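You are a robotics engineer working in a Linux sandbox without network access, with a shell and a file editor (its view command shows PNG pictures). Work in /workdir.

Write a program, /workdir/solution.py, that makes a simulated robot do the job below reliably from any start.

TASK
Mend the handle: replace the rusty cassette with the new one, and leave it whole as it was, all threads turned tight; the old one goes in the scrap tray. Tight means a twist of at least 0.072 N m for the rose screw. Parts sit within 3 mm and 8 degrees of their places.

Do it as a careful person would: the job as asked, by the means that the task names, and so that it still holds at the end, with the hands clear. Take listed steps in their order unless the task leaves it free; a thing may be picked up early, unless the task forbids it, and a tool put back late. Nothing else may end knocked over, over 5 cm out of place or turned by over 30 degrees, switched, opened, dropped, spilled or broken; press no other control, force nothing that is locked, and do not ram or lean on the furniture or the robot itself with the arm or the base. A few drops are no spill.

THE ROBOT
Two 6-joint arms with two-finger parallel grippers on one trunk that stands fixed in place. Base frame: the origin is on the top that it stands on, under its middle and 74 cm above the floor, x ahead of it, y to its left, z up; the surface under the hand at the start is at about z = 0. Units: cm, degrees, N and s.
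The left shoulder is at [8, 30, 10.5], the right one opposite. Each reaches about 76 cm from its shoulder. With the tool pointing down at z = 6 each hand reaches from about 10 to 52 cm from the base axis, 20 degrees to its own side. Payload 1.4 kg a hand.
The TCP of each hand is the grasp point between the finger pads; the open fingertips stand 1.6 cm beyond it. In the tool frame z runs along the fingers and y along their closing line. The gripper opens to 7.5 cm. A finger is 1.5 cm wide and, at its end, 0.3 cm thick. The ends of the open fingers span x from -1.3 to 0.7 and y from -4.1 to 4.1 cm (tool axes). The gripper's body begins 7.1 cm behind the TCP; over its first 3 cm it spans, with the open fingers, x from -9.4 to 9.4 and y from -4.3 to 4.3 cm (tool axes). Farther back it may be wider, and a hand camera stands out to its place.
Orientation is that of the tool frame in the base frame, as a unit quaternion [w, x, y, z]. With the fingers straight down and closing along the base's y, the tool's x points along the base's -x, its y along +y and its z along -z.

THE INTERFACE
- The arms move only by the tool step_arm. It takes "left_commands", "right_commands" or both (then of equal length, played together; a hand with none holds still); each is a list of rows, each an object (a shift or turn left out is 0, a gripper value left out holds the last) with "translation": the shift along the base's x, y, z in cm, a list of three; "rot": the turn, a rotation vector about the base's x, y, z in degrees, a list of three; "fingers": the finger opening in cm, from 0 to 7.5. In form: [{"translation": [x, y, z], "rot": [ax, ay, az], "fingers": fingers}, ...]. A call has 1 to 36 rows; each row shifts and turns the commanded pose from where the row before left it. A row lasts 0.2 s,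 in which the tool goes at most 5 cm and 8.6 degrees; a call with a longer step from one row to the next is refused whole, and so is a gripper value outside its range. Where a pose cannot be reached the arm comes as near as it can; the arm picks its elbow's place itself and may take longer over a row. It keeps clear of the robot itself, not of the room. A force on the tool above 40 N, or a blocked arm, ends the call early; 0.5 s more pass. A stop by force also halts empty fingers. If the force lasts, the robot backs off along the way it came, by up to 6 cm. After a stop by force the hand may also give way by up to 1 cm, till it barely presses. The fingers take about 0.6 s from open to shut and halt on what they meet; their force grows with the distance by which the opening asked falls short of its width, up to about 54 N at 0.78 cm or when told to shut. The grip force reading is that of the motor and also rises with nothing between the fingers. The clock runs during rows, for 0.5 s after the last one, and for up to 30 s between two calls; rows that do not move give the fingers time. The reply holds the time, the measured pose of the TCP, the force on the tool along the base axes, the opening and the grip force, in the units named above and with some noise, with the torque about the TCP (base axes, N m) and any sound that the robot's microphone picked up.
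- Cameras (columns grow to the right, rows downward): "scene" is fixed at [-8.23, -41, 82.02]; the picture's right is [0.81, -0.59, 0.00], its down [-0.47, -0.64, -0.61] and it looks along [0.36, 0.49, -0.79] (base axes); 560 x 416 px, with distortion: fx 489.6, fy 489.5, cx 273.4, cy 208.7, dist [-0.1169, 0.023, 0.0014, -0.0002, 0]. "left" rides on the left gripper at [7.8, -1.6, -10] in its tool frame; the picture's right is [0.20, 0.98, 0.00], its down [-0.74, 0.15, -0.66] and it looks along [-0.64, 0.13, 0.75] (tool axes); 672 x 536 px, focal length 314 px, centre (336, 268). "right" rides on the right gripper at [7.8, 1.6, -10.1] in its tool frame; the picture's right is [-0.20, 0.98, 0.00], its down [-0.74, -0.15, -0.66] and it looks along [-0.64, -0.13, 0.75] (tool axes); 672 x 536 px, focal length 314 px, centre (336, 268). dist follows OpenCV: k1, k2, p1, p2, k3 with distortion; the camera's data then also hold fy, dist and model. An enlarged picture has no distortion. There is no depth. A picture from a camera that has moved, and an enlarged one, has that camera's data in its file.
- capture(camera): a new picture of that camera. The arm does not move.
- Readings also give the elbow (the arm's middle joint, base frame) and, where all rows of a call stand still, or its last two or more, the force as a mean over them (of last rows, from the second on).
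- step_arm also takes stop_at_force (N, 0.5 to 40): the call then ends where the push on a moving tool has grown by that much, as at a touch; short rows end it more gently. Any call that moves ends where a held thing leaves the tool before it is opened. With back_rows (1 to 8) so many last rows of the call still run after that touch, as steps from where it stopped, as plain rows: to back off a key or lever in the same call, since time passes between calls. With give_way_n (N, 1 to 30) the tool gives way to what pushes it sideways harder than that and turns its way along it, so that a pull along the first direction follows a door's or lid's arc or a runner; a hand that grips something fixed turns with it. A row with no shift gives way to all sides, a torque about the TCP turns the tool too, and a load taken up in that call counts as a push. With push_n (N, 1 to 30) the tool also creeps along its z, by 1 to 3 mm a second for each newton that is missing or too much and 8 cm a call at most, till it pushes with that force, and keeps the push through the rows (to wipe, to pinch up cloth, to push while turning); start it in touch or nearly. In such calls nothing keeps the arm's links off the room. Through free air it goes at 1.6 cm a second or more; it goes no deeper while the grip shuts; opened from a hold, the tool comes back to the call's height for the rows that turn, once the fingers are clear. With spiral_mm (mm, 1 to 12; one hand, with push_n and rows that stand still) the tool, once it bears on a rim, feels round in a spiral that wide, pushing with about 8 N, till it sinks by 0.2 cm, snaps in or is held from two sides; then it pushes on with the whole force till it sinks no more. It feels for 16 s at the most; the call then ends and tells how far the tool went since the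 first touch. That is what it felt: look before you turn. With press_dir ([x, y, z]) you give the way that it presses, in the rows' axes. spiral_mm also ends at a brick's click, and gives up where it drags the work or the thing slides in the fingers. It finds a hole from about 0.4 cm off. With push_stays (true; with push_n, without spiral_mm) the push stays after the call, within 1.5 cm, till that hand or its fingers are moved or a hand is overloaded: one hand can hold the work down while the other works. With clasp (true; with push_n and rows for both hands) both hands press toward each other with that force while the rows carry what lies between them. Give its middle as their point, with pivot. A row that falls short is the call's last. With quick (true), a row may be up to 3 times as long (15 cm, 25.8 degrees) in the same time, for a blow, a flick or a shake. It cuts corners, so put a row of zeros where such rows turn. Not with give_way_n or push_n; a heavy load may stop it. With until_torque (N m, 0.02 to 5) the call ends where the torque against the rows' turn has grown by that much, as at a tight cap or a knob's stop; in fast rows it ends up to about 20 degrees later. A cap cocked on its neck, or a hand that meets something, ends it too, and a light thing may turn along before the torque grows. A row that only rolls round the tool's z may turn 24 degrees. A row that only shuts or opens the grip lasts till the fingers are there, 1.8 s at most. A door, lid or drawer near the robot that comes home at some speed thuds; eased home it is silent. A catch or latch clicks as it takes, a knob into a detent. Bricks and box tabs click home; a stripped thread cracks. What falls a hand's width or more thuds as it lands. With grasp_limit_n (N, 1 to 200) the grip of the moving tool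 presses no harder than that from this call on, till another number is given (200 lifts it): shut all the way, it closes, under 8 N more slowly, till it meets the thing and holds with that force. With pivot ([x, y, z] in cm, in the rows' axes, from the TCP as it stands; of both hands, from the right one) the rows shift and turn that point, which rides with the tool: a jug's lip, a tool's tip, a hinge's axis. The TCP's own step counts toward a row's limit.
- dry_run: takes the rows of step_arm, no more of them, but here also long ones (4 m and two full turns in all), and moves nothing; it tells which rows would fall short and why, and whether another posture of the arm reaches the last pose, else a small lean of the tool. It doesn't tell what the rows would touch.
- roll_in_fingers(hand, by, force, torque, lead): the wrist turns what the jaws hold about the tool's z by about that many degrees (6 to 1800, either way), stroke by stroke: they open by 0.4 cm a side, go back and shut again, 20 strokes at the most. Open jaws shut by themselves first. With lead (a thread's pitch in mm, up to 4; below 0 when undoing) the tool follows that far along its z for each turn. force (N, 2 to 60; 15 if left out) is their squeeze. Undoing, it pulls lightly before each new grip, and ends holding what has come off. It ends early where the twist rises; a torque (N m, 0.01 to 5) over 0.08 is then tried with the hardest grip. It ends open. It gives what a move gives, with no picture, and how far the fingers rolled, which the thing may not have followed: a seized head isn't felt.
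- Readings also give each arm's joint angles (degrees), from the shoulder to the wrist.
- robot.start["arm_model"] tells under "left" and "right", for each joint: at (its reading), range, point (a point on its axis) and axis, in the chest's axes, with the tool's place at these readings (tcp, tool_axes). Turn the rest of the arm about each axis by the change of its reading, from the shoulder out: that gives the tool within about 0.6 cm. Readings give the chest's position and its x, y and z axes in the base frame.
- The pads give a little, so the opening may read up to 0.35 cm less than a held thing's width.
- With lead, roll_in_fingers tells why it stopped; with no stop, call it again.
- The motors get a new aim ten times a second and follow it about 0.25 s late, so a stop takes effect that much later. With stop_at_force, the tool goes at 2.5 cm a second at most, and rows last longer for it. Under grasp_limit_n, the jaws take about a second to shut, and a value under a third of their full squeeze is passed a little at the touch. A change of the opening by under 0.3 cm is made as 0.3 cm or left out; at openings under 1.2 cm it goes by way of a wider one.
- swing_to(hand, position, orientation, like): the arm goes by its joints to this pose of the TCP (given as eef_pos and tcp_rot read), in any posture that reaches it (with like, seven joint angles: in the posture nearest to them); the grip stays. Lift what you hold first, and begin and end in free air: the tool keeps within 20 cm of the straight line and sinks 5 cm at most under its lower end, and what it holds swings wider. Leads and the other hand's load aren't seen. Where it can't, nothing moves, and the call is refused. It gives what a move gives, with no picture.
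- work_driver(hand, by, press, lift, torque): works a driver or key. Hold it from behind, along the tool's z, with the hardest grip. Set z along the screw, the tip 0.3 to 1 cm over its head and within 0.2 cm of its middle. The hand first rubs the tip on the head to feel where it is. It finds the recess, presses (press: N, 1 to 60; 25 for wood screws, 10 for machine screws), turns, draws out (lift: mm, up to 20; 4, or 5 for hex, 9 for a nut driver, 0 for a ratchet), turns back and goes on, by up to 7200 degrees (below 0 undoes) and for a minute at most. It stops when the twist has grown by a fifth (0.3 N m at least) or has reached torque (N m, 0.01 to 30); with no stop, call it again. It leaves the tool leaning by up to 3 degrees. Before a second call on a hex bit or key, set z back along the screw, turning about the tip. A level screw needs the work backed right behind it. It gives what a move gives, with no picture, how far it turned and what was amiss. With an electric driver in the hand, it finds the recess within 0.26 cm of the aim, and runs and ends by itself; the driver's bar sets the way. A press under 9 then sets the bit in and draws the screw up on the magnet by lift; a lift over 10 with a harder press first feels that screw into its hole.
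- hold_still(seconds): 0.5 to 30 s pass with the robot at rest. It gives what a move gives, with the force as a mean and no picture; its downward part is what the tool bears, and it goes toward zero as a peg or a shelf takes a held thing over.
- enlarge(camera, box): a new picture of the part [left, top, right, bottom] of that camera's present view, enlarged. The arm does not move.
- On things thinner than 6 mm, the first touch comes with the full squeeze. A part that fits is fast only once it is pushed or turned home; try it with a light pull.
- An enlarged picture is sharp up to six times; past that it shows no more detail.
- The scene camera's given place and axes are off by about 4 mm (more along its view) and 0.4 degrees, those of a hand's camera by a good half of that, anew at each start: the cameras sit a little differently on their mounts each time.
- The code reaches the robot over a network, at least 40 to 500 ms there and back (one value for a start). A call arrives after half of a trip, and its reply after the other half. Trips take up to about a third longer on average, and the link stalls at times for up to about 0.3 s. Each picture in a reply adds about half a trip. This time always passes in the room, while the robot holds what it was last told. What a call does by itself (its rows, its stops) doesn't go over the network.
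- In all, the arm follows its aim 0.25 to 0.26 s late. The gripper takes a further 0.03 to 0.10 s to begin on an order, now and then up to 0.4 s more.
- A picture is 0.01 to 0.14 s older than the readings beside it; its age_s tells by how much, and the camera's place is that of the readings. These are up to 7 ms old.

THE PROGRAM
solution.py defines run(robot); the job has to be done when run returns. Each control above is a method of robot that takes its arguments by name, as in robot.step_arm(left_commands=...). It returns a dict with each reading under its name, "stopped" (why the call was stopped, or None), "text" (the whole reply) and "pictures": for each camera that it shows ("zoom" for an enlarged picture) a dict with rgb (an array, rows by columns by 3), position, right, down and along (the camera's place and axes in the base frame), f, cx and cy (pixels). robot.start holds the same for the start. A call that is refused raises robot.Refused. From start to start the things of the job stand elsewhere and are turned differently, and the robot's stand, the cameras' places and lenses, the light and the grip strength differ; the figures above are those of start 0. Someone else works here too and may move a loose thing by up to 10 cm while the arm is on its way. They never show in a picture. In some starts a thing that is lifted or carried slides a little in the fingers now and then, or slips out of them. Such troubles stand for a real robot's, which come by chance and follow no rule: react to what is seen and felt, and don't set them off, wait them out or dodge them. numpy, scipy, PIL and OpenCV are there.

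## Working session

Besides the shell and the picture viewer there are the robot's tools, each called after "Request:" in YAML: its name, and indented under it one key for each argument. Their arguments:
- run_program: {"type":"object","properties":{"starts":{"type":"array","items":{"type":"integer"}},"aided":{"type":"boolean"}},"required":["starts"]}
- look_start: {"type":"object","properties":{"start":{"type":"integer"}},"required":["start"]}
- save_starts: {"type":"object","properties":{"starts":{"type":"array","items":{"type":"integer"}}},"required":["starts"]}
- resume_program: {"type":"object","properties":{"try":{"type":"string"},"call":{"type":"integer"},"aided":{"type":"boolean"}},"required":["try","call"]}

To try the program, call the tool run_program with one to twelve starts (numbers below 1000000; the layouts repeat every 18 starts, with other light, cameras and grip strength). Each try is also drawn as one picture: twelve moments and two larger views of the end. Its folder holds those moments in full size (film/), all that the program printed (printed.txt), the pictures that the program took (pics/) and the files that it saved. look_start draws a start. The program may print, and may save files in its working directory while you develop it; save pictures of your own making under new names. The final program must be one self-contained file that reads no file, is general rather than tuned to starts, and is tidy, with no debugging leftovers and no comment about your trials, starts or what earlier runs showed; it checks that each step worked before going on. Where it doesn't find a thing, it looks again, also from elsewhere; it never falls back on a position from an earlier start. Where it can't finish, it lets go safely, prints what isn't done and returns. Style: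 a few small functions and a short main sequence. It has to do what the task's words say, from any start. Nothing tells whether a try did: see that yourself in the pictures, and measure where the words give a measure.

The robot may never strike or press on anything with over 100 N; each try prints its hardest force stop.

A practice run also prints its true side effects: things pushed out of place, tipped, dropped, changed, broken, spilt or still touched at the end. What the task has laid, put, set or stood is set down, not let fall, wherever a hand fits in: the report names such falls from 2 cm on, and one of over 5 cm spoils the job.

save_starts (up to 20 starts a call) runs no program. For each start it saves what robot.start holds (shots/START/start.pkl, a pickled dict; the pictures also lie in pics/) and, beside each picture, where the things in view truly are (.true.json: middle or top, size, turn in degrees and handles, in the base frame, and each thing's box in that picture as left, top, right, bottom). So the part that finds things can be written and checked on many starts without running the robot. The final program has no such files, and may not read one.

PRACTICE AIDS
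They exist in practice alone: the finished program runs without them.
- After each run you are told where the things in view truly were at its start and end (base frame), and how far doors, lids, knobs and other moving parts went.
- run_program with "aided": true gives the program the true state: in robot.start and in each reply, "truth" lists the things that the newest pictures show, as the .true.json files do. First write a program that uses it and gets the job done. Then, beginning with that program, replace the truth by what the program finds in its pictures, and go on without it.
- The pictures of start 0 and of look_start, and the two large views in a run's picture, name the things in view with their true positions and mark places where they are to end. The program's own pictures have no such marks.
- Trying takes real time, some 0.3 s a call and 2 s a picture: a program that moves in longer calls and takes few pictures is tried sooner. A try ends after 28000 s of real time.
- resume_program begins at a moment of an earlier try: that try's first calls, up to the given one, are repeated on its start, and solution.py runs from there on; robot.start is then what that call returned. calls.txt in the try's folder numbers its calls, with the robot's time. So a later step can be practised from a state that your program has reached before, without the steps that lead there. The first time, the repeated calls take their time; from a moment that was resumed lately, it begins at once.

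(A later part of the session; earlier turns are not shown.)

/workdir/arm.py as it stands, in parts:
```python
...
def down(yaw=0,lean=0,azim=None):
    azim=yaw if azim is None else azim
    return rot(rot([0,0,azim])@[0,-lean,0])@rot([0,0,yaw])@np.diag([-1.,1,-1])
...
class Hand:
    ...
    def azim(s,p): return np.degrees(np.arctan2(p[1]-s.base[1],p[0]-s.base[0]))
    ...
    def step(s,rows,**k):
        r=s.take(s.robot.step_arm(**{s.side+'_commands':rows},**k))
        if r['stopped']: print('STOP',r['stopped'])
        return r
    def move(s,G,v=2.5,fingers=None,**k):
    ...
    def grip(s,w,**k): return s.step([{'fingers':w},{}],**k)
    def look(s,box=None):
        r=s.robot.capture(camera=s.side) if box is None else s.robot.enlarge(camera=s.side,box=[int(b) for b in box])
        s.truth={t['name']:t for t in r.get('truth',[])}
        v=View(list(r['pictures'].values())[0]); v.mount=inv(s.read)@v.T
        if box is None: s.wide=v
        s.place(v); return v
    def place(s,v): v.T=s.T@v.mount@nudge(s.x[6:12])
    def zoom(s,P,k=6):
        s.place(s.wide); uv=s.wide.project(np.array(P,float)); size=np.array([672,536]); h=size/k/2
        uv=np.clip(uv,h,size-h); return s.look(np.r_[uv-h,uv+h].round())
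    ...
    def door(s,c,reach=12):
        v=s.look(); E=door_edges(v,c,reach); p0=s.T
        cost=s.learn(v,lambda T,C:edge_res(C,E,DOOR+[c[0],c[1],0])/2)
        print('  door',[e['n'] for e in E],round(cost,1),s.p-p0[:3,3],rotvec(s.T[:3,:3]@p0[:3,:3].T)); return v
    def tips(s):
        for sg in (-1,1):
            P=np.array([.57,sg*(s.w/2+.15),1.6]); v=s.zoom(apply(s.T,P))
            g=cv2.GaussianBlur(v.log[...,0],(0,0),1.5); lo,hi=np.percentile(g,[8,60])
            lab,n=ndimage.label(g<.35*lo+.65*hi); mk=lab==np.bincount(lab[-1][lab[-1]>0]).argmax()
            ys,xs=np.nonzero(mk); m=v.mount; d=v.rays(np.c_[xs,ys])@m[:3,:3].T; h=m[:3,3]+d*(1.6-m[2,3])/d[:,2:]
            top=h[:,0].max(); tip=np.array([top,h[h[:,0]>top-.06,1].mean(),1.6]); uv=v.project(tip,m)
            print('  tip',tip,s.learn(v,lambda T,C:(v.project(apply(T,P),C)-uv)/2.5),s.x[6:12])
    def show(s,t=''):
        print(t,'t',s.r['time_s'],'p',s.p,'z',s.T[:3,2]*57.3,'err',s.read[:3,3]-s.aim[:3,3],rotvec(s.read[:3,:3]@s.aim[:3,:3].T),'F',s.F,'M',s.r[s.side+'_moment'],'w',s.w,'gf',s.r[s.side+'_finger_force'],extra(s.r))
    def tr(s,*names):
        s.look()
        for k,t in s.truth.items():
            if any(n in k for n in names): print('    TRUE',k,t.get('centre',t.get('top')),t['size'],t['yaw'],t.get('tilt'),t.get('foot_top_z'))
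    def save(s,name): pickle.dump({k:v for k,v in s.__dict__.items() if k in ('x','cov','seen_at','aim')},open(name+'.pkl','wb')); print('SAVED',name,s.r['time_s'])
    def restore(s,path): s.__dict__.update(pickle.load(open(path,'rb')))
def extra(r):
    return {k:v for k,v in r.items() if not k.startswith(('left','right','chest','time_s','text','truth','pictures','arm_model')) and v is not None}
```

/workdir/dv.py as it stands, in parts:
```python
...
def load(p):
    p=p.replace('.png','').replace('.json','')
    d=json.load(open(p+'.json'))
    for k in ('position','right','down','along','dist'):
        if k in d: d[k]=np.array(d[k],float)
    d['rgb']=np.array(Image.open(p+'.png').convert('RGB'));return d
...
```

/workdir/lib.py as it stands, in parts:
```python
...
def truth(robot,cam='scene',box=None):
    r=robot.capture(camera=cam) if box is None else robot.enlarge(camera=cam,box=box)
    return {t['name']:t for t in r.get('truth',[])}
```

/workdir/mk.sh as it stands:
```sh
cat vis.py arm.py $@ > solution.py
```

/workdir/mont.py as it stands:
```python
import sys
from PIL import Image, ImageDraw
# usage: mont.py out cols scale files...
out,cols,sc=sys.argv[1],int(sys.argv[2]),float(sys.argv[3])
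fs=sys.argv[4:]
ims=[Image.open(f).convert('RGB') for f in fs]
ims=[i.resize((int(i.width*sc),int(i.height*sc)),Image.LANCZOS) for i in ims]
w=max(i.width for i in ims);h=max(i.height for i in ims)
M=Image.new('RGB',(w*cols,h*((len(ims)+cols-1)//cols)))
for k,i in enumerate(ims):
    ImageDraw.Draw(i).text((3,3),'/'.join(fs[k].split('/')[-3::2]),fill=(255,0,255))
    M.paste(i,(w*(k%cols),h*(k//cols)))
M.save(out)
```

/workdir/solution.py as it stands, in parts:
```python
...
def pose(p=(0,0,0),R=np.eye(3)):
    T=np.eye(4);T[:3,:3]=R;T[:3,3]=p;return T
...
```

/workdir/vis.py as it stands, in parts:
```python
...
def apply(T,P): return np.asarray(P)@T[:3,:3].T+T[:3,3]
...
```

Request:
run_program:
  starts: [5]
  aided: true

```text
start 5: the program ran to its end; ended at 52 s after 63 calls; force stops 0; side effects: handle cover is still touched; picture: runs/007_start5/film.png
truly, at the start (base frame, cm): new cassette middle [19.7, -23.1, 0.5], turned -162.0 degrees; rose cover middle [33.0, -7.5, 4.8], turned -90.0 degrees; door lever middle [33.0, -2.6, 8.1], turned -90.0 degrees; handle scrap top [46.1, 24.4, 0.4], turned -105.0 degrees; scrap tray middle [46.1, 24.4, 1.1], turned -105.0 degrees; door handle leaflet middle [65.0, -11.7, 13.3], turned -97.0 degrees
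truly, at the end (base frame, cm): new cassette middle [19.7, -23.1, 0.5], turned -162.0 degrees; rose plate middle [33.0, -7.5, 4.9], turned -90.0 degrees; rose screw middle [33.0, -9.3, 4.2], turned -90.0 degrees; rose cover middle [33.1, -7.4, 10.5], turned -90.0 degrees; door lever middle [38.3, -10.2, 2.8], turned -90.0 degrees; rusty cassette middle [33.0, -7.5, 4.0], turned -90.0 degrees; handle scrap top [46.1, 24.4, 0.4], turned -105.0 degrees; scrap tray middle [46.1, 24.4, 1.1], turned -105.0 degrees; cross screwdriver middle [20.1, 12.4, 1.5], turned -58.0 degrees; door handle leaflet middle [65.0, -11.7, 13.3], turned -97.0 degrees
4.5, 5.3]
    TRUE rose cover [33.0, -7.5, 5.0] [5.7, 5.4, 2.6] -90.0 0 [3.7, 6.3]
    TRUE cross screwdriver [20.1, 12.4, 1.5] [20.4, 3.4, 3.1] -58.0 0 [0.0, 3.1]
pull t 43.9 p [33.03 -7.54  6.65] z [ -0.1   -0.01 -57.3 ] err [ 0.03 -0.04 -0.06] [-0.01  0.1   0.05] F [-0.5 -0.8 -0.5] M [0.01, 0.0, 0.06] w 5.57 gf 56.8 {}
    TRUE rose plate [33.0, -7.5, 4.9] [4.9, 5.0, 0.8] -90.0 0 [4.5, 5.3]
    TRUE rose cover [33.0, -7.5, 5.3] [5.7, 5.4, 2.6] -90.0 0 [4.0, 6.6]
    TRUE cross screwdriver [20.1, 12.4, 1.5] [20.4, 3.4, 3.1] -58.0 0 [0.0, 3.1]
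pull t 45.3 p [32.98 -7.48  7.16] z [ -0.1   -0.01 -57.3 ] err [-0.02  0.02 -0.04] [-0.01  0.1   0.05] F [ 0.  -1.3 -1.2] M [-0.02, 0.02, 0.01] w 5.57 gf 57.3 {}
    TRUE rose plate [33.0, -7.5, 4.9] [4.9, 5.0, 0.8] -90.0 0 [4.5, 5.3]
    TRUE rose cover [33.0, -7.5, 5.8] [5.7, 5.4, 2.6] -90.0 0 [4.5, 7.1]
    TRUE rusty cassette [33.0, -7.5, 4.0] [4.8, 4.9, 1.0] -90.0 0 [3.5, 4.5]
    TRUE cross screwdriver [20.1, 12.4, 1.5] [20.4, 3.4, 3.1] -58.0 0 [0.0, 3.1]
pull t 46.9 p [33.04 -7.54  7.86] z [ -0.11  -0.01 -57.3 ] err [ 0.04 -0.03 -0.14] [-0.01  0.1   0.05] F [-0.1 -0.2 -0.2] M [-0.02, 0.03, -0.02] w 5.57 gf 57.1 {}
    TRUE rose plate [33.0, -7.5, 4.9] [4.9, 5.0, 0.8] -90.0 0 [4.5, 5.3]
    TRUE rose cover [33.0, -7.4, 6.5] [5.7, 5.4, 2.6] -90.0 0 [5.2, 7.8]
    TRUE rusty cassette [33.0, -7.5, 4.0] [4.8, 4.9, 1.0] -90.0 0 [3.5, 4.5]
    TRUE cross screwdriver [20.1, 12.4, 1.5] [20.4, 3.4, 3.1] -58.0 0 [0.0, 3.1]
pull t 49.3 p [33.08 -7.51  9.99] z [  0.1    0.07 -57.3 ] err [ 0.08 -0.01 -0.01] [ 0.07 -0.1   0.06] F [-1.3  0.1 -0.5] M [0.0, -0.01, -0.03] w 5.57 gf 57.1 {}
    TRUE rose plate [33.0, -7.5, 4.9] [4.9, 5.0, 0.8] -90.0 0 [4.5, 5.3]
    TRUE rose cover [33.1, -7.4, 8.7] [5.7, 5.4, 2.6] -90.0 0 [7.4, 9.9]
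    TRUE rusty cassette [33.0, -7.5, 4.0] [4.8, 4.9, 1.0] -90.0 0 [3.5, 4.5]
    TRUE cross screwdriver [20.1, 12.4, 1.5] [20.4, 3.4, 3.1] -58.0 0 [0.0, 3.1]
pull t 51.5 p [33.08 -7.47 11.78] z [  0.16   0.22 -57.3 ] err [0.08 0.03 0.08] [ 0.22 -0.16  0.17] F [-0.6 -1.8 -1. ] M [0.0, 0.02, -0.01] w 5.57 gf 57.0 {}
    TRUE rose plate [33.0, -7.5, 4.9] [4.9, 5.0, 0.8] -90.0 0 [4.5, 5.3]
    TRUE rose screw [33.0, -9.3, 4.2] [0.9, 0.9, 2.9] -90.0 0 [2.8, 5.7]
    TRUE rose cover [33.1, -7.4, 10.5] [5.7, 5.4, 2.6] -90.0 0 [9.2, 11.8]
    TRUE rusty cassette [33.0, -7.5, 4.0] [4.8, 4.9, 1.0] -90.0 0 [3.5, 4.5]
    TRUE cross screwdriver [20.1, 12.4, 1.5] [20.4, 3.4, 3.1] -58.0 0 [0.0, 3.1]
SAVED a 51.5
```

```bash
cd /workdir; grep -v screwdriver runs/007_start5/printed.txt | head -38 | cut -c1-175; python3 mont.py tmp/a.png 3 0.75 $(ls runs/007_start5/pics/*zoom.png | tail -3) $(ls runs/007_start5/pics/*right.png | sed -n '7p;21p;$p')
```

```text
  tip [ 0.47 -3.88  1.6 ] 0.1302152240804958 [-0.04 -0.07 -0.02  0.02 -0.02  0.  ]
  tip [2.55 3.58 1.6 ] 1340.8582756853102 [-0.04 -0.07 -0.02  0.02 -0.02  0.  ]
  door [49, 62, 56, 117] 0.1 [-0.28 -0.26  0.07] [-0.3   0.85 -0.27]
  door [38, 65, 20, 82] 2.0 [ 0.15 -0.1  -0.14] [-0.13  0.03 -0.17]
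  door [36, 83, 36, 58] 1.2 [ 0.11 -0.02 -0.12] [ 0.07 -0.02 -0.2 ]
  door [48, 63, 20, 74] 0.2 [-0.01 -0.02 -0.02] [-0.01  0.01 -0.08]
at lever t 9.4 p [32.92 -7.59  9.27] z [ -0.18  -0.31 -57.3 ] err [-0.07 -0.07  0.08] [-0.3   0.17 -0.13] F [0.3 0.4 0.3] M [0.0, -0.01, 0.01] w 4.0 gf 0.0 {}
grip t 12.1 p [33.05 -7.56  9.28] z [ -0.02  -0.15 -57.3 ] err [ 0.05 -0.06  0.08] [-0.15  0.02 -0.29] F [ 0.6 -0.2 -0.5] M [0.01, -0.04, 0.03] w 2.02 gf 56.8 {}
    TRUE door lever [33.0, -2.6, 8.1] [12.1, 2.2, 4.0] -90.0 0 [6.1, 10.1]
pull t 13.5 p [33.02 -7.54  9.33] z [ -0.1   -0.23 -57.3 ] err [ 0.02 -0.04 -0.17] [-0.23  0.1  -0.13] F [-2.7 -2.  -6. ] M [0.16, -0.31, 0.03] w 2.02 gf 56.9 {}
    TRUE door lever [33.0, -2.6, 8.1] [12.1, 2.2, 4.0] -90.0 0 [6.1, 10.1]
pull t 14.8 p [33.02 -7.54  9.41] z [ -0.43  -0.55 -57.3 ] err [ 0.02 -0.04 -0.39] [-0.55  0.42 -0.21] F [ -3.6  -3.7 -13. ] M [0.07, -0.37, 0.1] w 2.02 gf 56.6 {}
    TRUE door lever [33.0, -2.6, 8.1] [12.1, 2.2, 4.0] -90.0 0 [6.1, 10.1]
pull t 16.2 p [32.99 -7.52 10.11] z [ -0.27  -0.22 -57.3 ] err [-0.01 -0.02 -0.09] [-0.23  0.26 -0.12] F [-0.1  0.2 -0.5] M [-0.02, 0.03, 0.03] w 2.02 gf 56.9 {'heard': 'pop'}
    TRUE door lever [33.0, -2.6, 8.9] [12.1, 2.2, 4.0] -90.0 0 [6.9, 10.9]
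pull t 17.6 p [33.03 -7.51 10.7 ] z [ -0.27  -0.22 -57.3 ] err [ 0.03 -0.01 -0.1 ] [-0.22  0.27 -0.11] F [-0.2 -1.3 -1.2] M [-0.02, -0.02, 0.03] w 2.02 gf 56.7 {}
    TRUE door lever [33.0, -2.5, 9.5] [12.1, 2.2, 4.0] -90.0 0 [7.5, 11.5]
pull t 19.2 p [33.02 -7.56 11.41] z [ -0.11  -0.22 -57.3 ] err [ 0.03 -0.06 -0.1 ] [-0.22  0.11 -0.26] F [-0.6  0.  -2.3] M [-0.06, -0.03, -0.02] w 2.02 gf 57.1 {}
    TRUE door lever [33.0, -2.5, 10.2] [12.1, 2.2, 4.0] -90.0 0 [8.2, 12.2]
pull t 20.8 p [33.04 -7.52 12.28] z [ -0.11  -0.22 -57.3 ] err [ 0.04 -0.02 -0.03] [-0.22  0.11 -0.09] F [-0.5 -0.6 -1.7] M [-0.04, -0.07, -0.03] w 2.02 gf 57.8 {}
    TRUE door lever [33.0, -2.5, 11.1] [12.1, 2.2, 4.0] -90.0 0 [9.1, 13.1]
pull t 22.4 p [33.08 -7.54 13.01] z [ -0.11  -0.21 -57.3 ] err [ 0.08 -0.04  0.01] [-0.21  0.11 -0.24] F [ 0.1 -0.8 -1.6] M [-0.04, -0.03, 0.04] w 2.02 gf 56.9 {}
    TRUE door lever [33.0, -2.5, 11.8] [12.1, 2.2, 4.0] -90.0 0 [9.8, 13.9]
lay t 26.4 p [ 38.3  -15.24   4.66] z [ -0.28  -0.23 -57.3 ] err [ 0.   -0.14  0.16] [-0.23  0.27 -0.22] F [ 0.2  0.8 -1.8] M [-0.03, -0.01, 0.02] w 2.02 gf 57.2 {}
    TRUE door lever [38.3, -10.2, 3.6] [12.1, 2.2, 4.0] -90.0 0 [1.6, 5.7]
lay t 27.6 p [ 38.23 -15.19   4.21] z [ -0.28  -0.23 -57.3 ] err [-0.07 -0.09  0.11] [-0.23  0.28 -0.14] F [ 0.2 -0.1 -1.9] M [-0.05, -0.01, -0.03] w 2.02 gf 56.8 {}
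    TRUE door lever [38.3, -10.2, 3.2] [12.1, 2.2, 4.0] -90.0 0 [1.1, 5.2]
lay t 28.8 p [ 38.27 -15.25   3.89] z [ -0.28  -0.23 -57.3 ] err [-0.03 -0.16  0.09] [-0.23  0.28 -0.22] F [-0.7  0.   0.2] M [-0.05, 0.0, -0.02] w 2.02 gf 56.8 {}
    TRUE door lever [38.3, -10.2, 2.8] [12.1, 2.2, 4.0] -90.0 0 [0.8, 4.9]
lay t 30.0 p [ 38.25 -15.22   3.84] z [ -0.12  -0.23 -57.3 ] err [-0.05 -0.13  0.34] [-0.23  0.11 -0.05] F [0.9 1.6 6.1] M [0.08, 0.1, -0.03] w 2.02 gf 56.7 {}
    TRUE door lever [38.3, -10.2, 2.8] [12.1, 2.2, 4.0] -90.0 1 [0.8, 4.9]
 t 32.3 p [ 38.25 -15.23   3.9 ] z [  0.05  -0.23 -57.3 ] err [-0.05 -0.14  0.4 ] [-0.23 -0.05 -0.05] F [ 0.3 -0.4  0.2] M [-0.01, 0.01, 0.01] w 4.03 gf 0.1 {}
    TRUE door lever [38.3, -10.2, 2.8] [12.1, 2.2, 4.0] -90.0 0 [0.8, 4.8]
    TRUE door lever [38.3, -10.2, 2.8] [12.1, 2.2, 4.0] -90.0 0 [0.8, 4.8]
  door [14, 36, 42, 90] 0.7 [ 0.02 -0.03  0.02] [-0.05 -0.12 -0.11]
  door [11, 34, 43, 120] 0.5 [ 0.   -0.05  0.04] [-0.   -0.01  0.04]
grip t 41.1 p [32.95 -7.5   6.07] z [  0.01   0.02 -57.3 ] err [-0.05 -0.    0.07] [ 0.02 -0.02  0.16] F [ 1.7 -1.3  1.4] M [0.11, 0.07, -0.02] w 5.57 gf 56.9 {}
    TRUE rose cover [33.0, -7.5, 4.8] [5.7, 5.4, 2.6] -90.0 0 [3.5, 6.1]
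```

View /workdir/tmp/a.png

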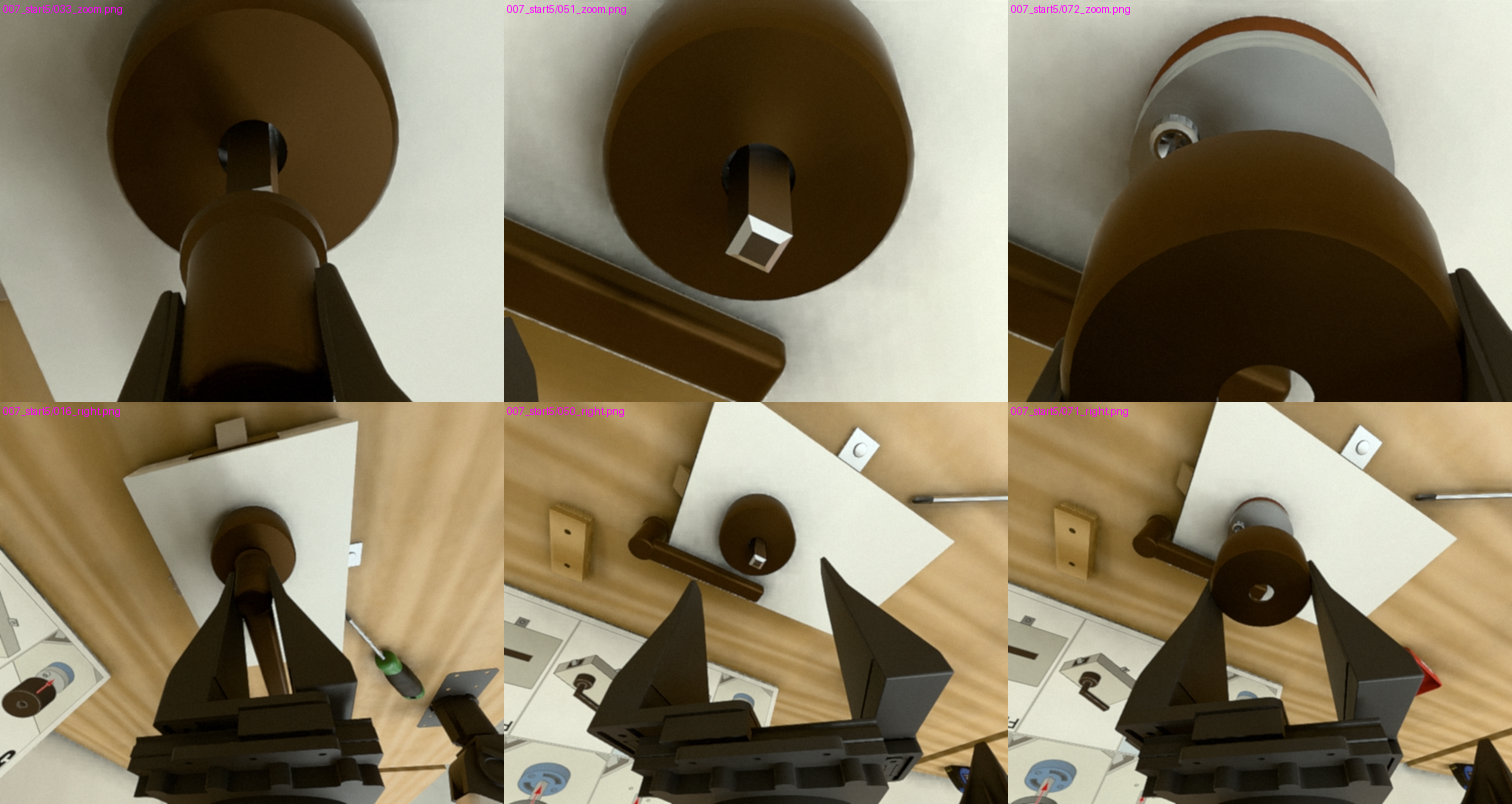

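```bash
cd /workdir
cat > exp4.py <<'E'
def resume(robot,path,side='right'):
    h=Hand(robot,side,pickle.load(open('/workdir/shots/0/start.pkl','rb'))['arm_model']); h.restore(path); return h
def run(robot):
    c=np.array([33,-7.5,0]); h=resume(robot,'/workdir/runs/007_start5/a.pkl'); az=h.azim(c)
    h.move(pose(c+[-4,11,11],down(az))); h.move(pose(c+[-4,11,5.9],down(az))); h.show(); h.grip(7.5)
    h.move(pose(c+[-4,10,11],down(az)))
    s=c+[0,1.8,0]
    h.move(pose(s+[0,0,11],down(az))); h.door(c); h.tips(); h.zoom(c+[0,0,6],4)
    h.move(pose(s+[0,0,11],down(90))); h.door(c); h.zoom(c+[0,0,6],4)
    h.move(pose(s+[0,0,7.6],down(90)),fingers=1.8); h.door(c); h.zoom(s+[0,0,5.5],6)
    for z in (7.2,7,6.85,6.7):
        h.move(pose(s+[0,0,z],down(90))); h.show('dn')
    h.move(pose(s+[0,0,7.1],down(90)))
    for y in (120,130,140,150,90,60,50,40,30,20,90):
        h.move(pose(s+[0,0,7.1],down(y)),stop_at_force=10); h.show(y)
    h.move(pose(s+[0,0,7.0],down(60))); h.save('b')
    for i in range(4):
        h.grip(0); h.show('grip')
        if i==0: h.zoom(s+[0,0,5.5],6)
        h.move(pose(s+[0,0,7.0],down(120))); h.show('turned'); h.grip(1.8)
        h.move(pose(s+[0,0,7.0],down(60))); h.tr('rose screw')
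    h.zoom(s+[0,0,5.5],6); h.save('c')
E
sh mk.sh exp4.py
```

```text
(no output)
```

Request:
resume_program:
  try: "007_start5"
  call: 63
  aided: true

```text
start 5: the program ran to its end; ended at 120 s after 54 calls; force stops 0; side effects: none; picture: runs/008_start5/film.png
truly, at the start (base frame, cm): new cassette middle [19.7, -23.1, 0.5], turned -162.0 degrees; rose cover middle [33.0, -7.5, 4.8], turned -90.0 degrees; door lever middle [33.0, -2.6, 8.1], turned -90.0 degrees; handle scrap top [46.1, 24.4, 0.4], turned -105.0 degrees; scrap tray middle [46.1, 24.4, 1.1], turned -105.0 degrees; door handle leaflet middle [65.0, -11.7, 13.3], turned -97.0 degrees
truly, at the end (base frame, cm): new cassette middle [19.7, -23.1, 0.5], turned -162.0 degrees; rose plate middle [33.0, -7.5, 4.9], turned -90.0 degrees; rose screw middle [33.0, -5.7, 4.3], turned 146.0 degrees; rose screw middle [33.0, -9.3, 4.2], turned -90.0 degrees; rose cover middle [28.7, 3.5, 4.8], turned -90.0 degrees; door lever middle [38.3, -10.2, 2.8], turned -90.0 degrees; rusty cassette middle [33.0, -7.5, 4.0], turned -90.0 degrees; handle scrap top [46.1, 24.4, 0.4], turned -105.0 degrees; scrap tray middle [46.1, 24.4, 1.1], turned -105.0 degrees; cross screwdriver middle [20.1, 12.4, 1.5], turned -58.0 degrees; door handle leaflet middle [65.0, -11.7, 13.3], turned -97.0 degrees
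5 -57.3 ] err [0.04 0.14 0.01] [-0.05  0.01  0.23] F [-0.5 -0.7 -1. ] M [0.01, -0.01, -0.02] w 1.82 gf 0.1 {}
50 t 80.8 p [33.06 -5.59  7.17] z [  0.13   0.21 -57.3 ] err [0.06 0.11 0.07] [ 0.2  -0.13  0.48] F [-0.2 -1.4  0.7] M [-0.01, -0.04, 0.01] w 1.82 gf 0.2 {}
40 t 82.0 p [33.   -5.65  7.16] z [ -0.15   0.02 -57.3 ] err [0.   0.05 0.06] [0.02 0.15 0.15] F [-1.   0.3 -0.2] M [-0.02, 0.02, 0.02] w 1.82 gf 0.1 {}
30 t 83.3 p [33.16 -5.58  7.08] z [  0.43   0.13 -57.3 ] err [ 0.16  0.12 -0.01] [ 0.13 -0.44  0.25] F [ 1.   1.2 -0.9] M [-0.01, 0.0, -0.01] w 1.82 gf 0.0 {}
20 t 84.5 p [33.36 -5.45  7.05] z [  0.84   0.57 -57.29] err [ 0.36  0.25 -0.04] [ 0.57 -0.85  0.72] F [2.5 1.1 0.7] M [-0.07, 0.04, 0.02] w 1.86 gf 0.0 {}
90 t 87.2 p [33.12 -5.64  7.12] z [  0.12  -0.16 -57.3 ] err [0.11 0.06 0.02] [-0.15 -0.12 -0.28] F [-0.6 -1.2 -0.7] M [-0.01, 0.0, -0.01] w 1.82 gf 0.1 {}
SAVED b 88.9
grip t 90.1 p [33.06 -5.67  7.05] z [  0.2   -0.19 -57.3 ] err [0.06 0.03 0.05] [-0.19 -0.2   0.32] F [-1.5  0.9  0.2] M [-0.05, -0.03, 0.01] w 0.77 gf 57.2 {}
turned t 92.9 p [33.01 -5.7   7.08] z [  0.09  -0.24 -57.3 ] err [ 0.01 -0.    0.08] [-0.23 -0.09 -0.44] F [-2.3  0.5  3. ] M [0.09, -0.06, -0.01] w 0.77 gf 56.7 {}
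    TRUE rose screw [33.0, -9.3, 4.2] [0.9, 0.9, 2.9] -90.0 0 [2.8, 5.7]
grip t 97.9 p [33.08 -5.69  7.06] z [  0.26  -0.29 -57.3 ] err [0.08 0.01 0.06] [-0.29 -0.26  0.32] F [2.5 0.9 1.8] M [0.02, 0.0, 0.02] w 0.77 gf 57.9 {}
turned t 100.4 p [32.96 -5.63  7.13] z [  0.11   0.01 -57.3 ] err [-0.05  0.07  0.13] [ 0.02 -0.1  -0.44] F [0.4 0.4 3.3] M [0.03, -0.03, -0.04] w 0.77 gf 56.7 {}
    TRUE rose screw [33.0, -9.3, 4.2] [0.9, 0.9, 2.9] -90.0 0 [2.8, 5.7]
grip t 105.5 p [33.04 -5.72  7.08] z [  0.16  -0.35 -57.3 ] err [ 0.04 -0.02  0.07] [-0.34 -0.16  0.07] F [-1.4 -0.8 -0.4] M [-0.01, -0.02, 0.02] w 0.77 gf 56.9 {}
turned t 107.9 p [32.95 -5.65  7.12] z [  0.2   -0.04 -57.3 ] err [-0.06  0.05  0.12] [-0.03 -0.2  -0.19] F [0.  0.9 3.2] M [0.01, -0.02, 0.0] w 0.77 gf 57.4 {}
    TRUE rose screw [33.0, -9.3, 4.2] [0.9, 0.9, 2.9] -90.0 0 [2.8, 5.7]
grip t 113.0 p [33.04 -5.69  7.05] z [  0.3   -0.13 -57.3 ] err [0.04 0.01 0.05] [-0.13 -0.3   0.17] F [-0.5 -0.2 -1.2] M [0.01, -0.03, 0.01] w 0.77 gf 56.6 {}
turned t 115.5 p [32.95 -5.6   7.12] z [  0.01   0.07 -57.3 ] err [-0.06  0.1   0.12] [ 0.08 -0.   -0.19] F [0.8 1.8 2.7] M [-0.05, 0.14, -0.02] w 0.77 gf 56.9 {}
    TRUE rose screw [33.0, -9.3, 4.2] [0.9, 0.9, 2.9] -90.0 0 [2.8, 5.7]
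SAVED c 119.6
```

```bash
cd /workdir; head -18 runs/008_start5/printed.txt | cut -c1-175; grep -n -E " (88.9|119.6) " runs/008_start5/calls.txt; python3 mont.py tmp/a.png 3 0.75 $(ls runs/008_start5/pics/*zoom.png | tail -6)
```

```text
 t 55.1 p [28.9   3.54  6.27] z [ -0.17   0.23 -57.3 ] err [-0.1   0.04  0.37] [0.22 0.17 0.17] F [1.4 2.4 5.9] M [-0.11, 0.15, 0.01] w 5.57 gf 57.2 {}
  door [28, 42, 11, 64] 1.0 [-0.01  0.01 -0.09] [-0.08 -0.03 -0.01]
  tip [ 3.05 -5.17  1.6 ] 4451.453045318696 [-0.   -0.04 -0.19  0.08 -0.   -0.02]
  tip [0.46 3.89 1.6 ] 0.6769554400351558 [-0.04 -0.05 -0.09  0.09  0.01 -0.04]
  door [8, 21, 32, 66] 0.9 [ 0.04 -0.03 -0.02] [-0.12 -0.03 -0.15]
  door [20, 16, 84] 0.1 [-0.01 -0.   -0.01] [-0.    0.01  0.05]
dn t 66.1 p [33.07 -5.7   7.32] z [ -0.13  -0.07 -57.3 ] err [ 0.07 -0.    0.12] [-0.07  0.13 -0.12] F [0.1 1.  0.2] M [0.0, 0.0, 0.0] w 1.82 gf 0.0 {}
dn t 67.1 p [33.05 -5.75  7.09] z [ -0.13  -0.07 -57.3 ] err [ 0.05 -0.05  0.09] [-0.07  0.13 -0.11] F [-0.4  0.2  0.5] M [0.04, 0.03, 0.03] w 1.82 gf 0.1 {}
dn t 68.1 p [33.06 -5.71  7.05] z [ -0.21  -0.15 -57.3 ] err [ 0.06 -0.01  0.2 ] [-0.15  0.21 -0.11] F [0.1 2.  3.7] M [-0.01, -0.02, 0.0] w 1.82 gf 0.1 {}
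dn t 69.2 p [33.04 -5.7   7.02] z [ -0.13  -0.07 -57.3 ] err [ 0.04 -0.    0.32] [-0.06  0.13 -0.11] F [-0.8  1.   4.9] M [0.05, -0.02, -0.02] w 1.82 gf 0.0 {}
120 t 71.8 p [33.12 -5.74  7.09] z [  0.44  -0.32 -57.3 ] err [ 0.12 -0.04 -0.01] [-0.3  -0.44 -0.35] F [ 0.4 -1.4  0. ] M [-0.01, 0.01, 0.0] w 1.82 gf 0.1 {}
130 t 73.1 p [33.23 -5.7   7.1 ] z [ -0.04  -0.11 -57.3 ] err [0.23 0.   0.  ] [-0.11  0.04 -0.14] F [ 0.2  0.7 -0.7] M [0.04, 0.01, -0.02] w 1.82 gf 0.0 {}
140 t 74.3 p [33.03 -5.68  7.15] z [ -0.08  -0.05 -57.3 ] err [0.03 0.02 0.05] [-0.04  0.08 -0.58] F [1.2 0.6 0.9] M [-0.02, 0.01, -0.03] w 1.86 gf 0.5 {}
150 t 75.5 p [32.83 -5.69  7.09] z [ -0.54  -0.22 -57.3 ] err [-0.17  0.01 -0.01] [-0.22  0.54 -0.25] F [-2.3 -0.2  0.9] M [-0.04, -0.04, 0.0] w 1.86 gf 0.5 {}
90 t 78.0 p [33.09 -5.58  7.16] z [  0.03   0.09 -57.3 ] err [0.08 0.12 0.07] [ 0.09 -0.04  0.37] F [-0.4  0.2 -0.3] M [0.02, -0.01, -0.01] w 1.82 gf 0.0 {}
60 t 79.6 p [33.04 -5.57  7.11] z [ -0.01  -0.05 -57.3 ] err [0.04 0.14 0.01] [-0.05  0.01  0.23] F [-0.5 -0.7 -1. ] M [0.01, -0.01, -0.02] w 1.82 gf 0.1 {}
50 t 80.8 p [33.06 -5.59  7.17] z [  0.13   0.21 -57.3 ] err [0.06 0.11 0.07] [ 0.2  -0.13  0.48] F [-0.2 -1.4  0.7] M [-0.01, -0.04, 0.01] w 1.82 gf 0.2 {}
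40 t 82.0 p [33.   -5.65  7.16] z [ -0.15   0.02 -57.3 ] err [0.   0.05 0.06] [0.02 0.15 0.15] F [-1.   0.3 -0.2] M [-0.02, 0.02, 0.02] w 1.82 gf 0.1 {}
95:95 88.9 s step_arm
115:115 119.6 s step_arm
```

View /workdir/tmp/a.png

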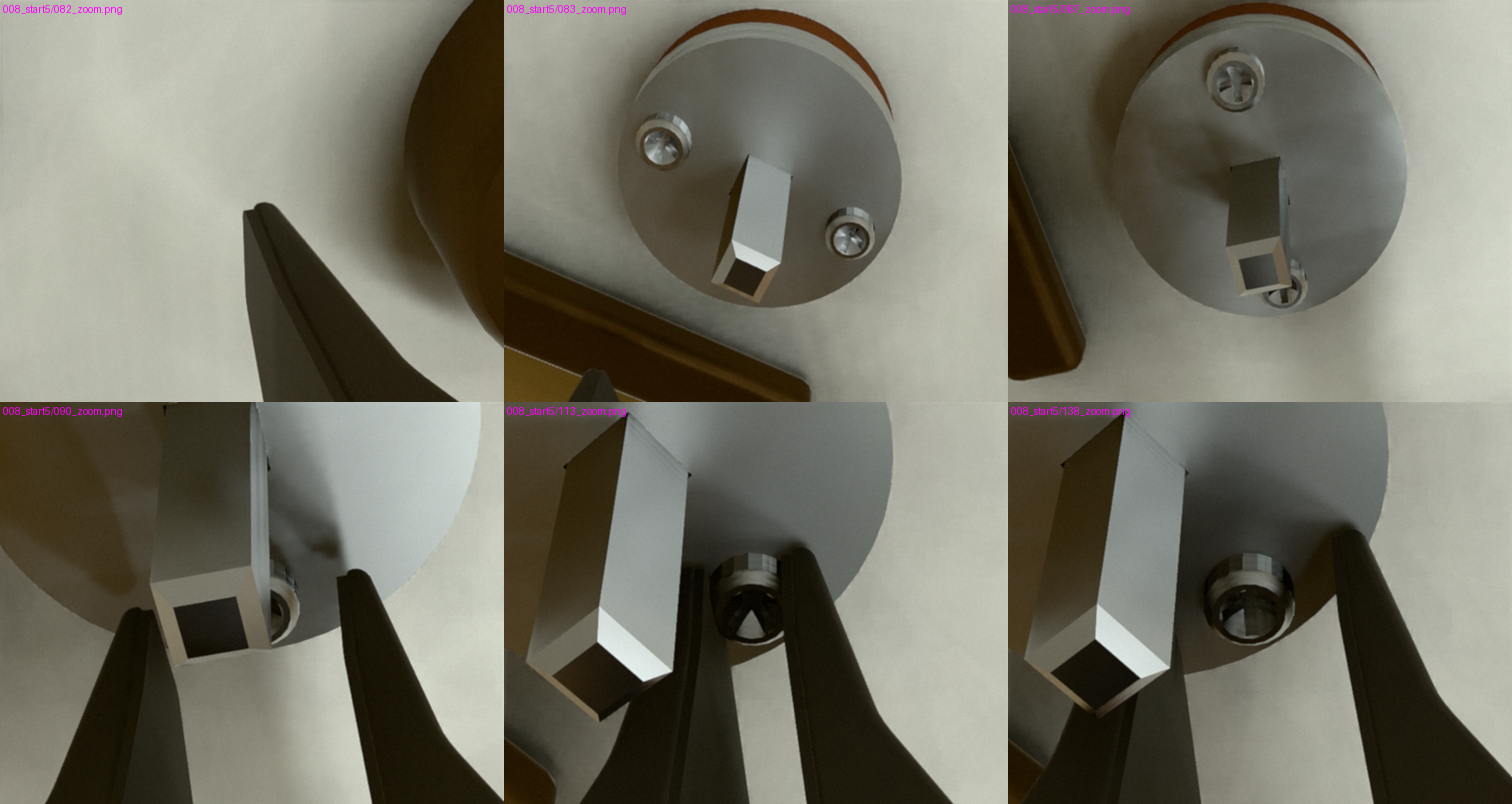

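```bash
cd /workdir
cat >> arm.py <<'E'
def resume(robot,path,side='right'):
    h=Hand(robot,side,pickle.load(open('/workdir/shots/0/start.pkl','rb'))['arm_model']); h.restore('/workdir/runs/'+path); return h
def brief(h,t=''):
    print(t,h.r['time_s'],'err',h.read[:3,3]-h.aim[:3,3],'F',h.r.get(h.side+'_mean force',h.F),'Mz',h.r[h.side+'_moment'][2],'w',h.w,extra(h.r) or '')
E
cat > exp5.py <<'E'
def run(robot):
    c=np.array([33,-7.5,0]); h=resume(robot,'008_start5/c.pkl'); s=c+[0,1.8,0]
    h.grip(1.25)
    for y in (30,15,0,-15,-30,-45):
        h.move(pose(s+[0,0,7.1],down(y))); brief(h,y)
    h.move(pose(s+[0,0,7.05],down(60))); h.grip(0)
    for y in (45,30,20,10,0,-10,-20,-30):
        h.move(pose(s+[0,0,7.05],down(y))); brief(h,y)
        if h.w<.5 or np.linalg.norm(h.F)>15: break
    h.zoom(s+[0,0,5.5],5)
    h.grip(1.3); h.move(pose(s+[0,0,7.1],down(45)))
    for i in range(12):
        rows=[]
        for k in range(2):
            rows+=[{'fingers':0}]+[{'rot':[0,0,22.5],'translation':[0,0,.07/16]}]*4+[{},{'fingers':1.3}]+[{'rot':[0,0,-22.5]}]*4+[{}]
        h.step(rows); h.aim[2,3]+=.035; brief(h,i)
        if i%2: h.tr('rose screw')
    h.zoom(s+[0,0,5.5],5); h.save('a')
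E
sh mk.sh exp5.py
```

```text
(no output)
```

Request:
resume_program:
  try: "008_start5"
  call: 115
  aided: true

```text
start 5: the program crashed; ended at 141 s after 17 calls; force stops 2, the hardest at 49 N; side effects: handle screw0 is still touched; picture: runs/009_start5/film.png
truly, at the start (base frame, cm): new cassette middle [19.7, -23.1, 0.5], turned -162.0 degrees; rose cover middle [33.0, -7.5, 4.8], turned -90.0 degrees; door lever middle [33.0, -2.6, 8.1], turned -90.0 degrees; handle scrap top [46.1, 24.4, 0.4], turned -105.0 degrees; scrap tray middle [46.1, 24.4, 1.1], turned -105.0 degrees; door handle leaflet middle [65.0, -11.7, 13.3], turned -97.0 degrees
truly, at the end (base frame, cm): new cassette middle [19.7, -23.1, 0.5], turned -162.0 degrees; rose plate middle [33.0, -7.5, 4.9], turned -90.0 degrees; rose screw middle [33.0, -5.7, 4.3], turned -169.0 degrees; rose screw middle [33.0, -9.3, 4.2], turned -90.0 degrees; rose cover middle [28.7, 3.5, 4.8], turned -90.0 degrees; door lever middle [38.3, -10.2, 2.8], turned -90.0 degrees; rusty cassette middle [33.0, -7.5, 4.0], turned -90.0 degrees; handle scrap top [46.1, 24.4, 0.4], turned -105.0 degrees; scrap tray middle [46.1, 24.4, 1.1], turned -105.0 degrees; door handle leaflet middle [65.0, -11.7, 13.3], turned -97.0 degrees
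[-1.3  1.2  0.6] Mz 0.01 w 1.25 
15 123.5 err [ 0.14  0.08 -0.02] F [1.4 2.2 0.7] Mz 0.03 w 1.25 
0 124.7 err [ 0.04  0.01 -0.  ] F [ 1.   1.1 -0.8] Mz 0.01 w 1.25 
-15 126.0 err [ 0.24 -0.03 -0.02] F [1.2 9.4 1.1] Mz 0.53 w 1.18 
-30 127.2 err [ 0.34 -0.26 -0.  ] F [17.9 29.3 15.6] Mz 2.85 w 0.99 
STOP stopped in row 2 (right hand): the force on the tool passed its limit at 49 N (the readings are from after the stop); the commanded pose is now the measured one
-45 128.1 err [0. 0. 0.] F [2.8 9.2 6. ] Mz 0.69 w 1.15 {'stopped': 'stopped in row 2 (right hand): the force on the tool passed its limit at 49 N (the readings are from after the stop); the commanded pose is now the measured one', 'stops so far': '1, the hardest at 49 N', 'stopped in row 2 (right hand)': 'the force on the tool passed its limit at 49 N (the readings are from after the stop); the commanded pose is now the measured one'}
STOP stopped in row 1 (right hand): the force on the tool passed its limit at 40 N (the readings are from after the stop); the commanded pose is now the measured one
45 132.5 err [0.17 0.14 0.13] F [1.5 2.7 5.8] Mz 0.0 w 0.74 {'stops so far': '2, the hardest at 49 N'}
30 133.7 err [0.26 0.02 0.11] F [0.8 1.4 2.7] Mz 0.04 w 0.74 {'stops so far': '2, the hardest at 49 N'}
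20 134.9 err [ 0.25 -0.06  0.1 ] F [-0.7 -0.8  2.7] Mz 0.0 w 0.74 {'stops so far': '2, the hardest at 49 N'}
10 136.4 err [ 0.25 -0.04  0.12] F [2.3 1.  5.1] Mz 0.01 w 0.74 {'stops so far': '2, the hardest at 49 N'}
0 137.6 err [ 0.23 -0.07  0.11] F [2.9 1.5 5.3] Mz 0.01 w 0.74 {'stops so far': '2, the hardest at 49 N'}
-10 138.8 err [ 0.17 -0.07  0.08] F [2.2 0.2 4.6] Mz 0.0 w 0.74 {'stops so far': '2, the hardest at 49 N'}
-20 140.1 err [ 0.28 -0.23  0.1 ] F [5.4 4.1 6.1] Mz 0.74 w 0.7 {'stops so far': '2, the hardest at 49 N'}
-30 141.3 err [ 0.2  -0.4   0.04] F [21.6 22.4 17.8] Mz 3.06 w 0.7 {'stops so far': '2, the hardest at 49 N'}
Traceback (most recent call last):
  File "solution.py", line 219, in run
    h.zoom(s+[0,0,5.5],5)
    ~~~~~~^^^^^^^^^^^^^^^
  File "solution.py", line 172, in zoom
    s.place(s.wide); uv=s.wide.project(np.array(P,float)); size=np.array([672,536]); h=size/k/2
            ^^^^^^
AttributeError: 'Hand' object has no attribute 'wide'. Did you mean: 'side'?
```

```bash
cd /workdir
python3 - <<'E'
s=open('arm.py').read()
s=s.replace("        s.place(s.wide); uv","        if not hasattr(s,'wide'): s.look()\n        s.place(s.wide); uv")
s=s.replace("s.truth={t['name']:t for t in r.get('truth',[])}","s.truth=[(t['name'],t) for t in r.get('truth',[])]").replace("in s.truth.items():","in s.truth:")
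s=s.replace("'pictures','arm_model'))","'pictures','arm_model','stop'))")
s=s.replace("t['size'],t['yaw']","t['yaw']")
open('arm.py','w').write(s)
E
cat > exp5.py <<'E'
def run(robot):
    c=np.array([33,-7.5,0]); h=resume(robot,'008_start5/c.pkl'); s=c+[0,1.8,0]
    h.grip(1.25); h.move(pose(s+[0,0,7.05],down(10)))
    for i in range(15):
        rows=[]
        for k in range(2):
            rows+=[{'fingers':0}]+[{'rot':[0,0,20],'translation':[0,0,0]}]*6+[{},{'fingers':1.25}]+[{'rot':[0,0,-20]}]*6+[{'translation':[0,0,.07/3]}]
        z=-h.aim[:3,2]
        rows=[dict(r,rot=(z*r['rot'][2]).tolist()) if 'rot' in r else r for r in rows]
        h.step(rows); h.aim[2,3]+=.07*2/3; brief(h,i)
        if i%2 or i>9: h.tr('rose screw')
    h.zoom(s+[0,0,5.5],5); h.save('a')
E
sh mk.sh exp5.py
```

```text
(no output)
```

Request:
resume_program:
  try: "008_start5"
  call: 115
  aided: true

```text
start 5: the program ran to its end; ended at 246 s after 28 calls; force stops 0; side effects: none; picture: runs/010_start5/film.png
truly, at the start (base frame, cm): new cassette middle [19.7, -23.1, 0.5], turned -162.0 degrees; rose cover middle [33.0, -7.5, 4.8], turned -90.0 degrees; door lever middle [33.0, -2.6, 8.1], turned -90.0 degrees; handle scrap top [46.1, 24.4, 0.4], turned -105.0 degrees; scrap tray middle [46.1, 24.4, 1.1], turned -105.0 degrees; door handle leaflet middle [65.0, -11.7, 13.3], turned -97.0 degrees
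truly, at the end (base frame, cm): new cassette middle [19.7, -23.1, 0.5], turned -162.0 degrees; rose plate middle [33.0, -7.5, 4.9], turned -90.0 degrees; rose screw middle [33.0, -5.7, 4.7], turned 145.0 degrees; rose screw middle [33.0, -9.3, 4.2], turned -89.0 degrees; rose cover middle [28.7, 3.5, 4.8], turned -90.0 degrees; door lever middle [38.3, -10.2, 2.8], turned -90.0 degrees; rusty cassette middle [33.0, -7.5, 4.0], turned -90.0 degrees; handle scrap top [46.1, 24.4, 0.4], turned -105.0 degrees; scrap tray middle [46.1, 24.4, 1.1], turned -105.0 degrees; cross screwdriver middle [20.1, 12.4, 1.5], turned -58.0 degrees; door handle leaflet middle [65.0, -11.7, 13.3], turned -97.0 degrees
0 131.0 err [ 0.21  0.09 -0.03] F [-2.1 -0.8 -0.8] Mz -0.01 w 1.28 
1 138.7 err [ 0.2   0.15 -0.08] F [1.2 0.8 1.8] Mz 0.03 w 1.25 
    TRUE rose screw [33.0, -5.7, 4.4] -69.0 0 [3.0, 5.9]
    TRUE rose screw [33.0, -9.3, 4.2] -89.0 0 [2.8, 5.7]
2 147.0 err [ 0.21  0.12 -0.08] F [2.6 1.8 0.7] Mz 0.02 w 1.28 
3 155.5 err [ 0.11  0.09 -0.14] F [ 0.4  1.7 -0.3] Mz -0.01 w 1.25 
    TRUE rose screw [33.0, -5.7, 4.5] 50.0 0 [3.1, 6.0]
    TRUE rose screw [33.0, -9.3, 4.2] -89.0 0 [2.8, 5.7]
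4 163.8 err [ 0.06  0.09 -0.14] F [0.8 0.4 0. ] Mz -0.01 w 1.25 
5 171.8 err [ 0.04  0.11 -0.1 ] F [1.3 1.6 0.2] Mz 0.0 w 1.28 
    TRUE rose screw [33.0, -5.7, 4.6] 169.0 0 [3.2, 6.1]
    TRUE rose screw [33.0, -9.3, 4.2] -89.0 0 [2.8, 5.7]
6 180.2 err [ 0.14  0.08 -0.12] F [ 0.3  1.6 -0.6] Mz 0.0 w 1.28 
7 188.3 err [ 0.1   0.04 -0.16] F [1.4 1.3 0.3] Mz -0.01 w 1.25 
    TRUE rose screw [33.0, -5.7, 4.7] -70.0 0 [3.3, 6.2]
    TRUE rose screw [33.0, -9.3, 4.2] -89.0 0 [2.8, 5.7]
8 196.5 err [ 0.1  -0.03 -0.08] F [1.5 0.8 0.7] Mz -0.01 w 1.28 
9 204.6 err [ 0.06 -0.02 -0.09] F [-1.3 -0.5  0.4] Mz -0.02 w 1.28 
    TRUE rose screw [33.0, -5.7, 4.7] 45.0 0 [3.3, 6.2]
    TRUE rose screw [33.0, -9.3, 4.2] -89.0 0 [2.8, 5.7]
10 213.0 err [ 0.1  -0.01 -0.16] F [-0.2 -0.1  0. ] Mz 0.0 w 1.25 
    TRUE rose screw [33.0, -5.7, 4.7] -78.0 0 [3.3, 6.2]
    TRUE rose screw [33.0, -9.3, 4.2] -89.0 0 [2.8, 5.7]
11 221.2 err [ 0.03  0.01 -0.24] F [ 1.7 -0.4  0.2] Mz -0.04 w 1.28 
    TRUE rose screw [33.0, -5.7, 4.7] 156.0 0 [3.3, 6.2]
    TRUE rose screw [33.0, -9.3, 4.2] -89.0 0 [2.8, 5.7]
12 229.7 err [ 0.08 -0.03 -0.11] F [1.8 0.6 0.5] Mz 0.0 w 1.28 
    TRUE rose screw [33.0, -5.7, 4.7] 33.0 0 [3.3, 6.2]
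    TRUE rose screw [33.0, -9.3, 4.2] -89.0 0 [2.8, 5.7]
13 237.9 err [ 0.08 -0.01 -0.17] F [0.2 0.  0.8] Mz 0.03 w 1.25 
    TRUE rose screw [33.0, -5.7, 4.7] -91.0 0 [3.3, 6.2]
    TRUE rose screw [33.0, -9.3, 4.2] -89.0 0 [2.8, 5.7]
14 246.1 err [-0.    0.   -0.19] F [-0.5 -1.  -0.8] Mz 0.01 w 1.28 
    TRUE rose screw [33.0, -5.7, 4.7] 145.0 0 [3.3, 6.2]
    TRUE rose screw [33.0, -9.3, 4.2] -89.0 0 [2.8, 5.7]
SAVED a 246.1
```

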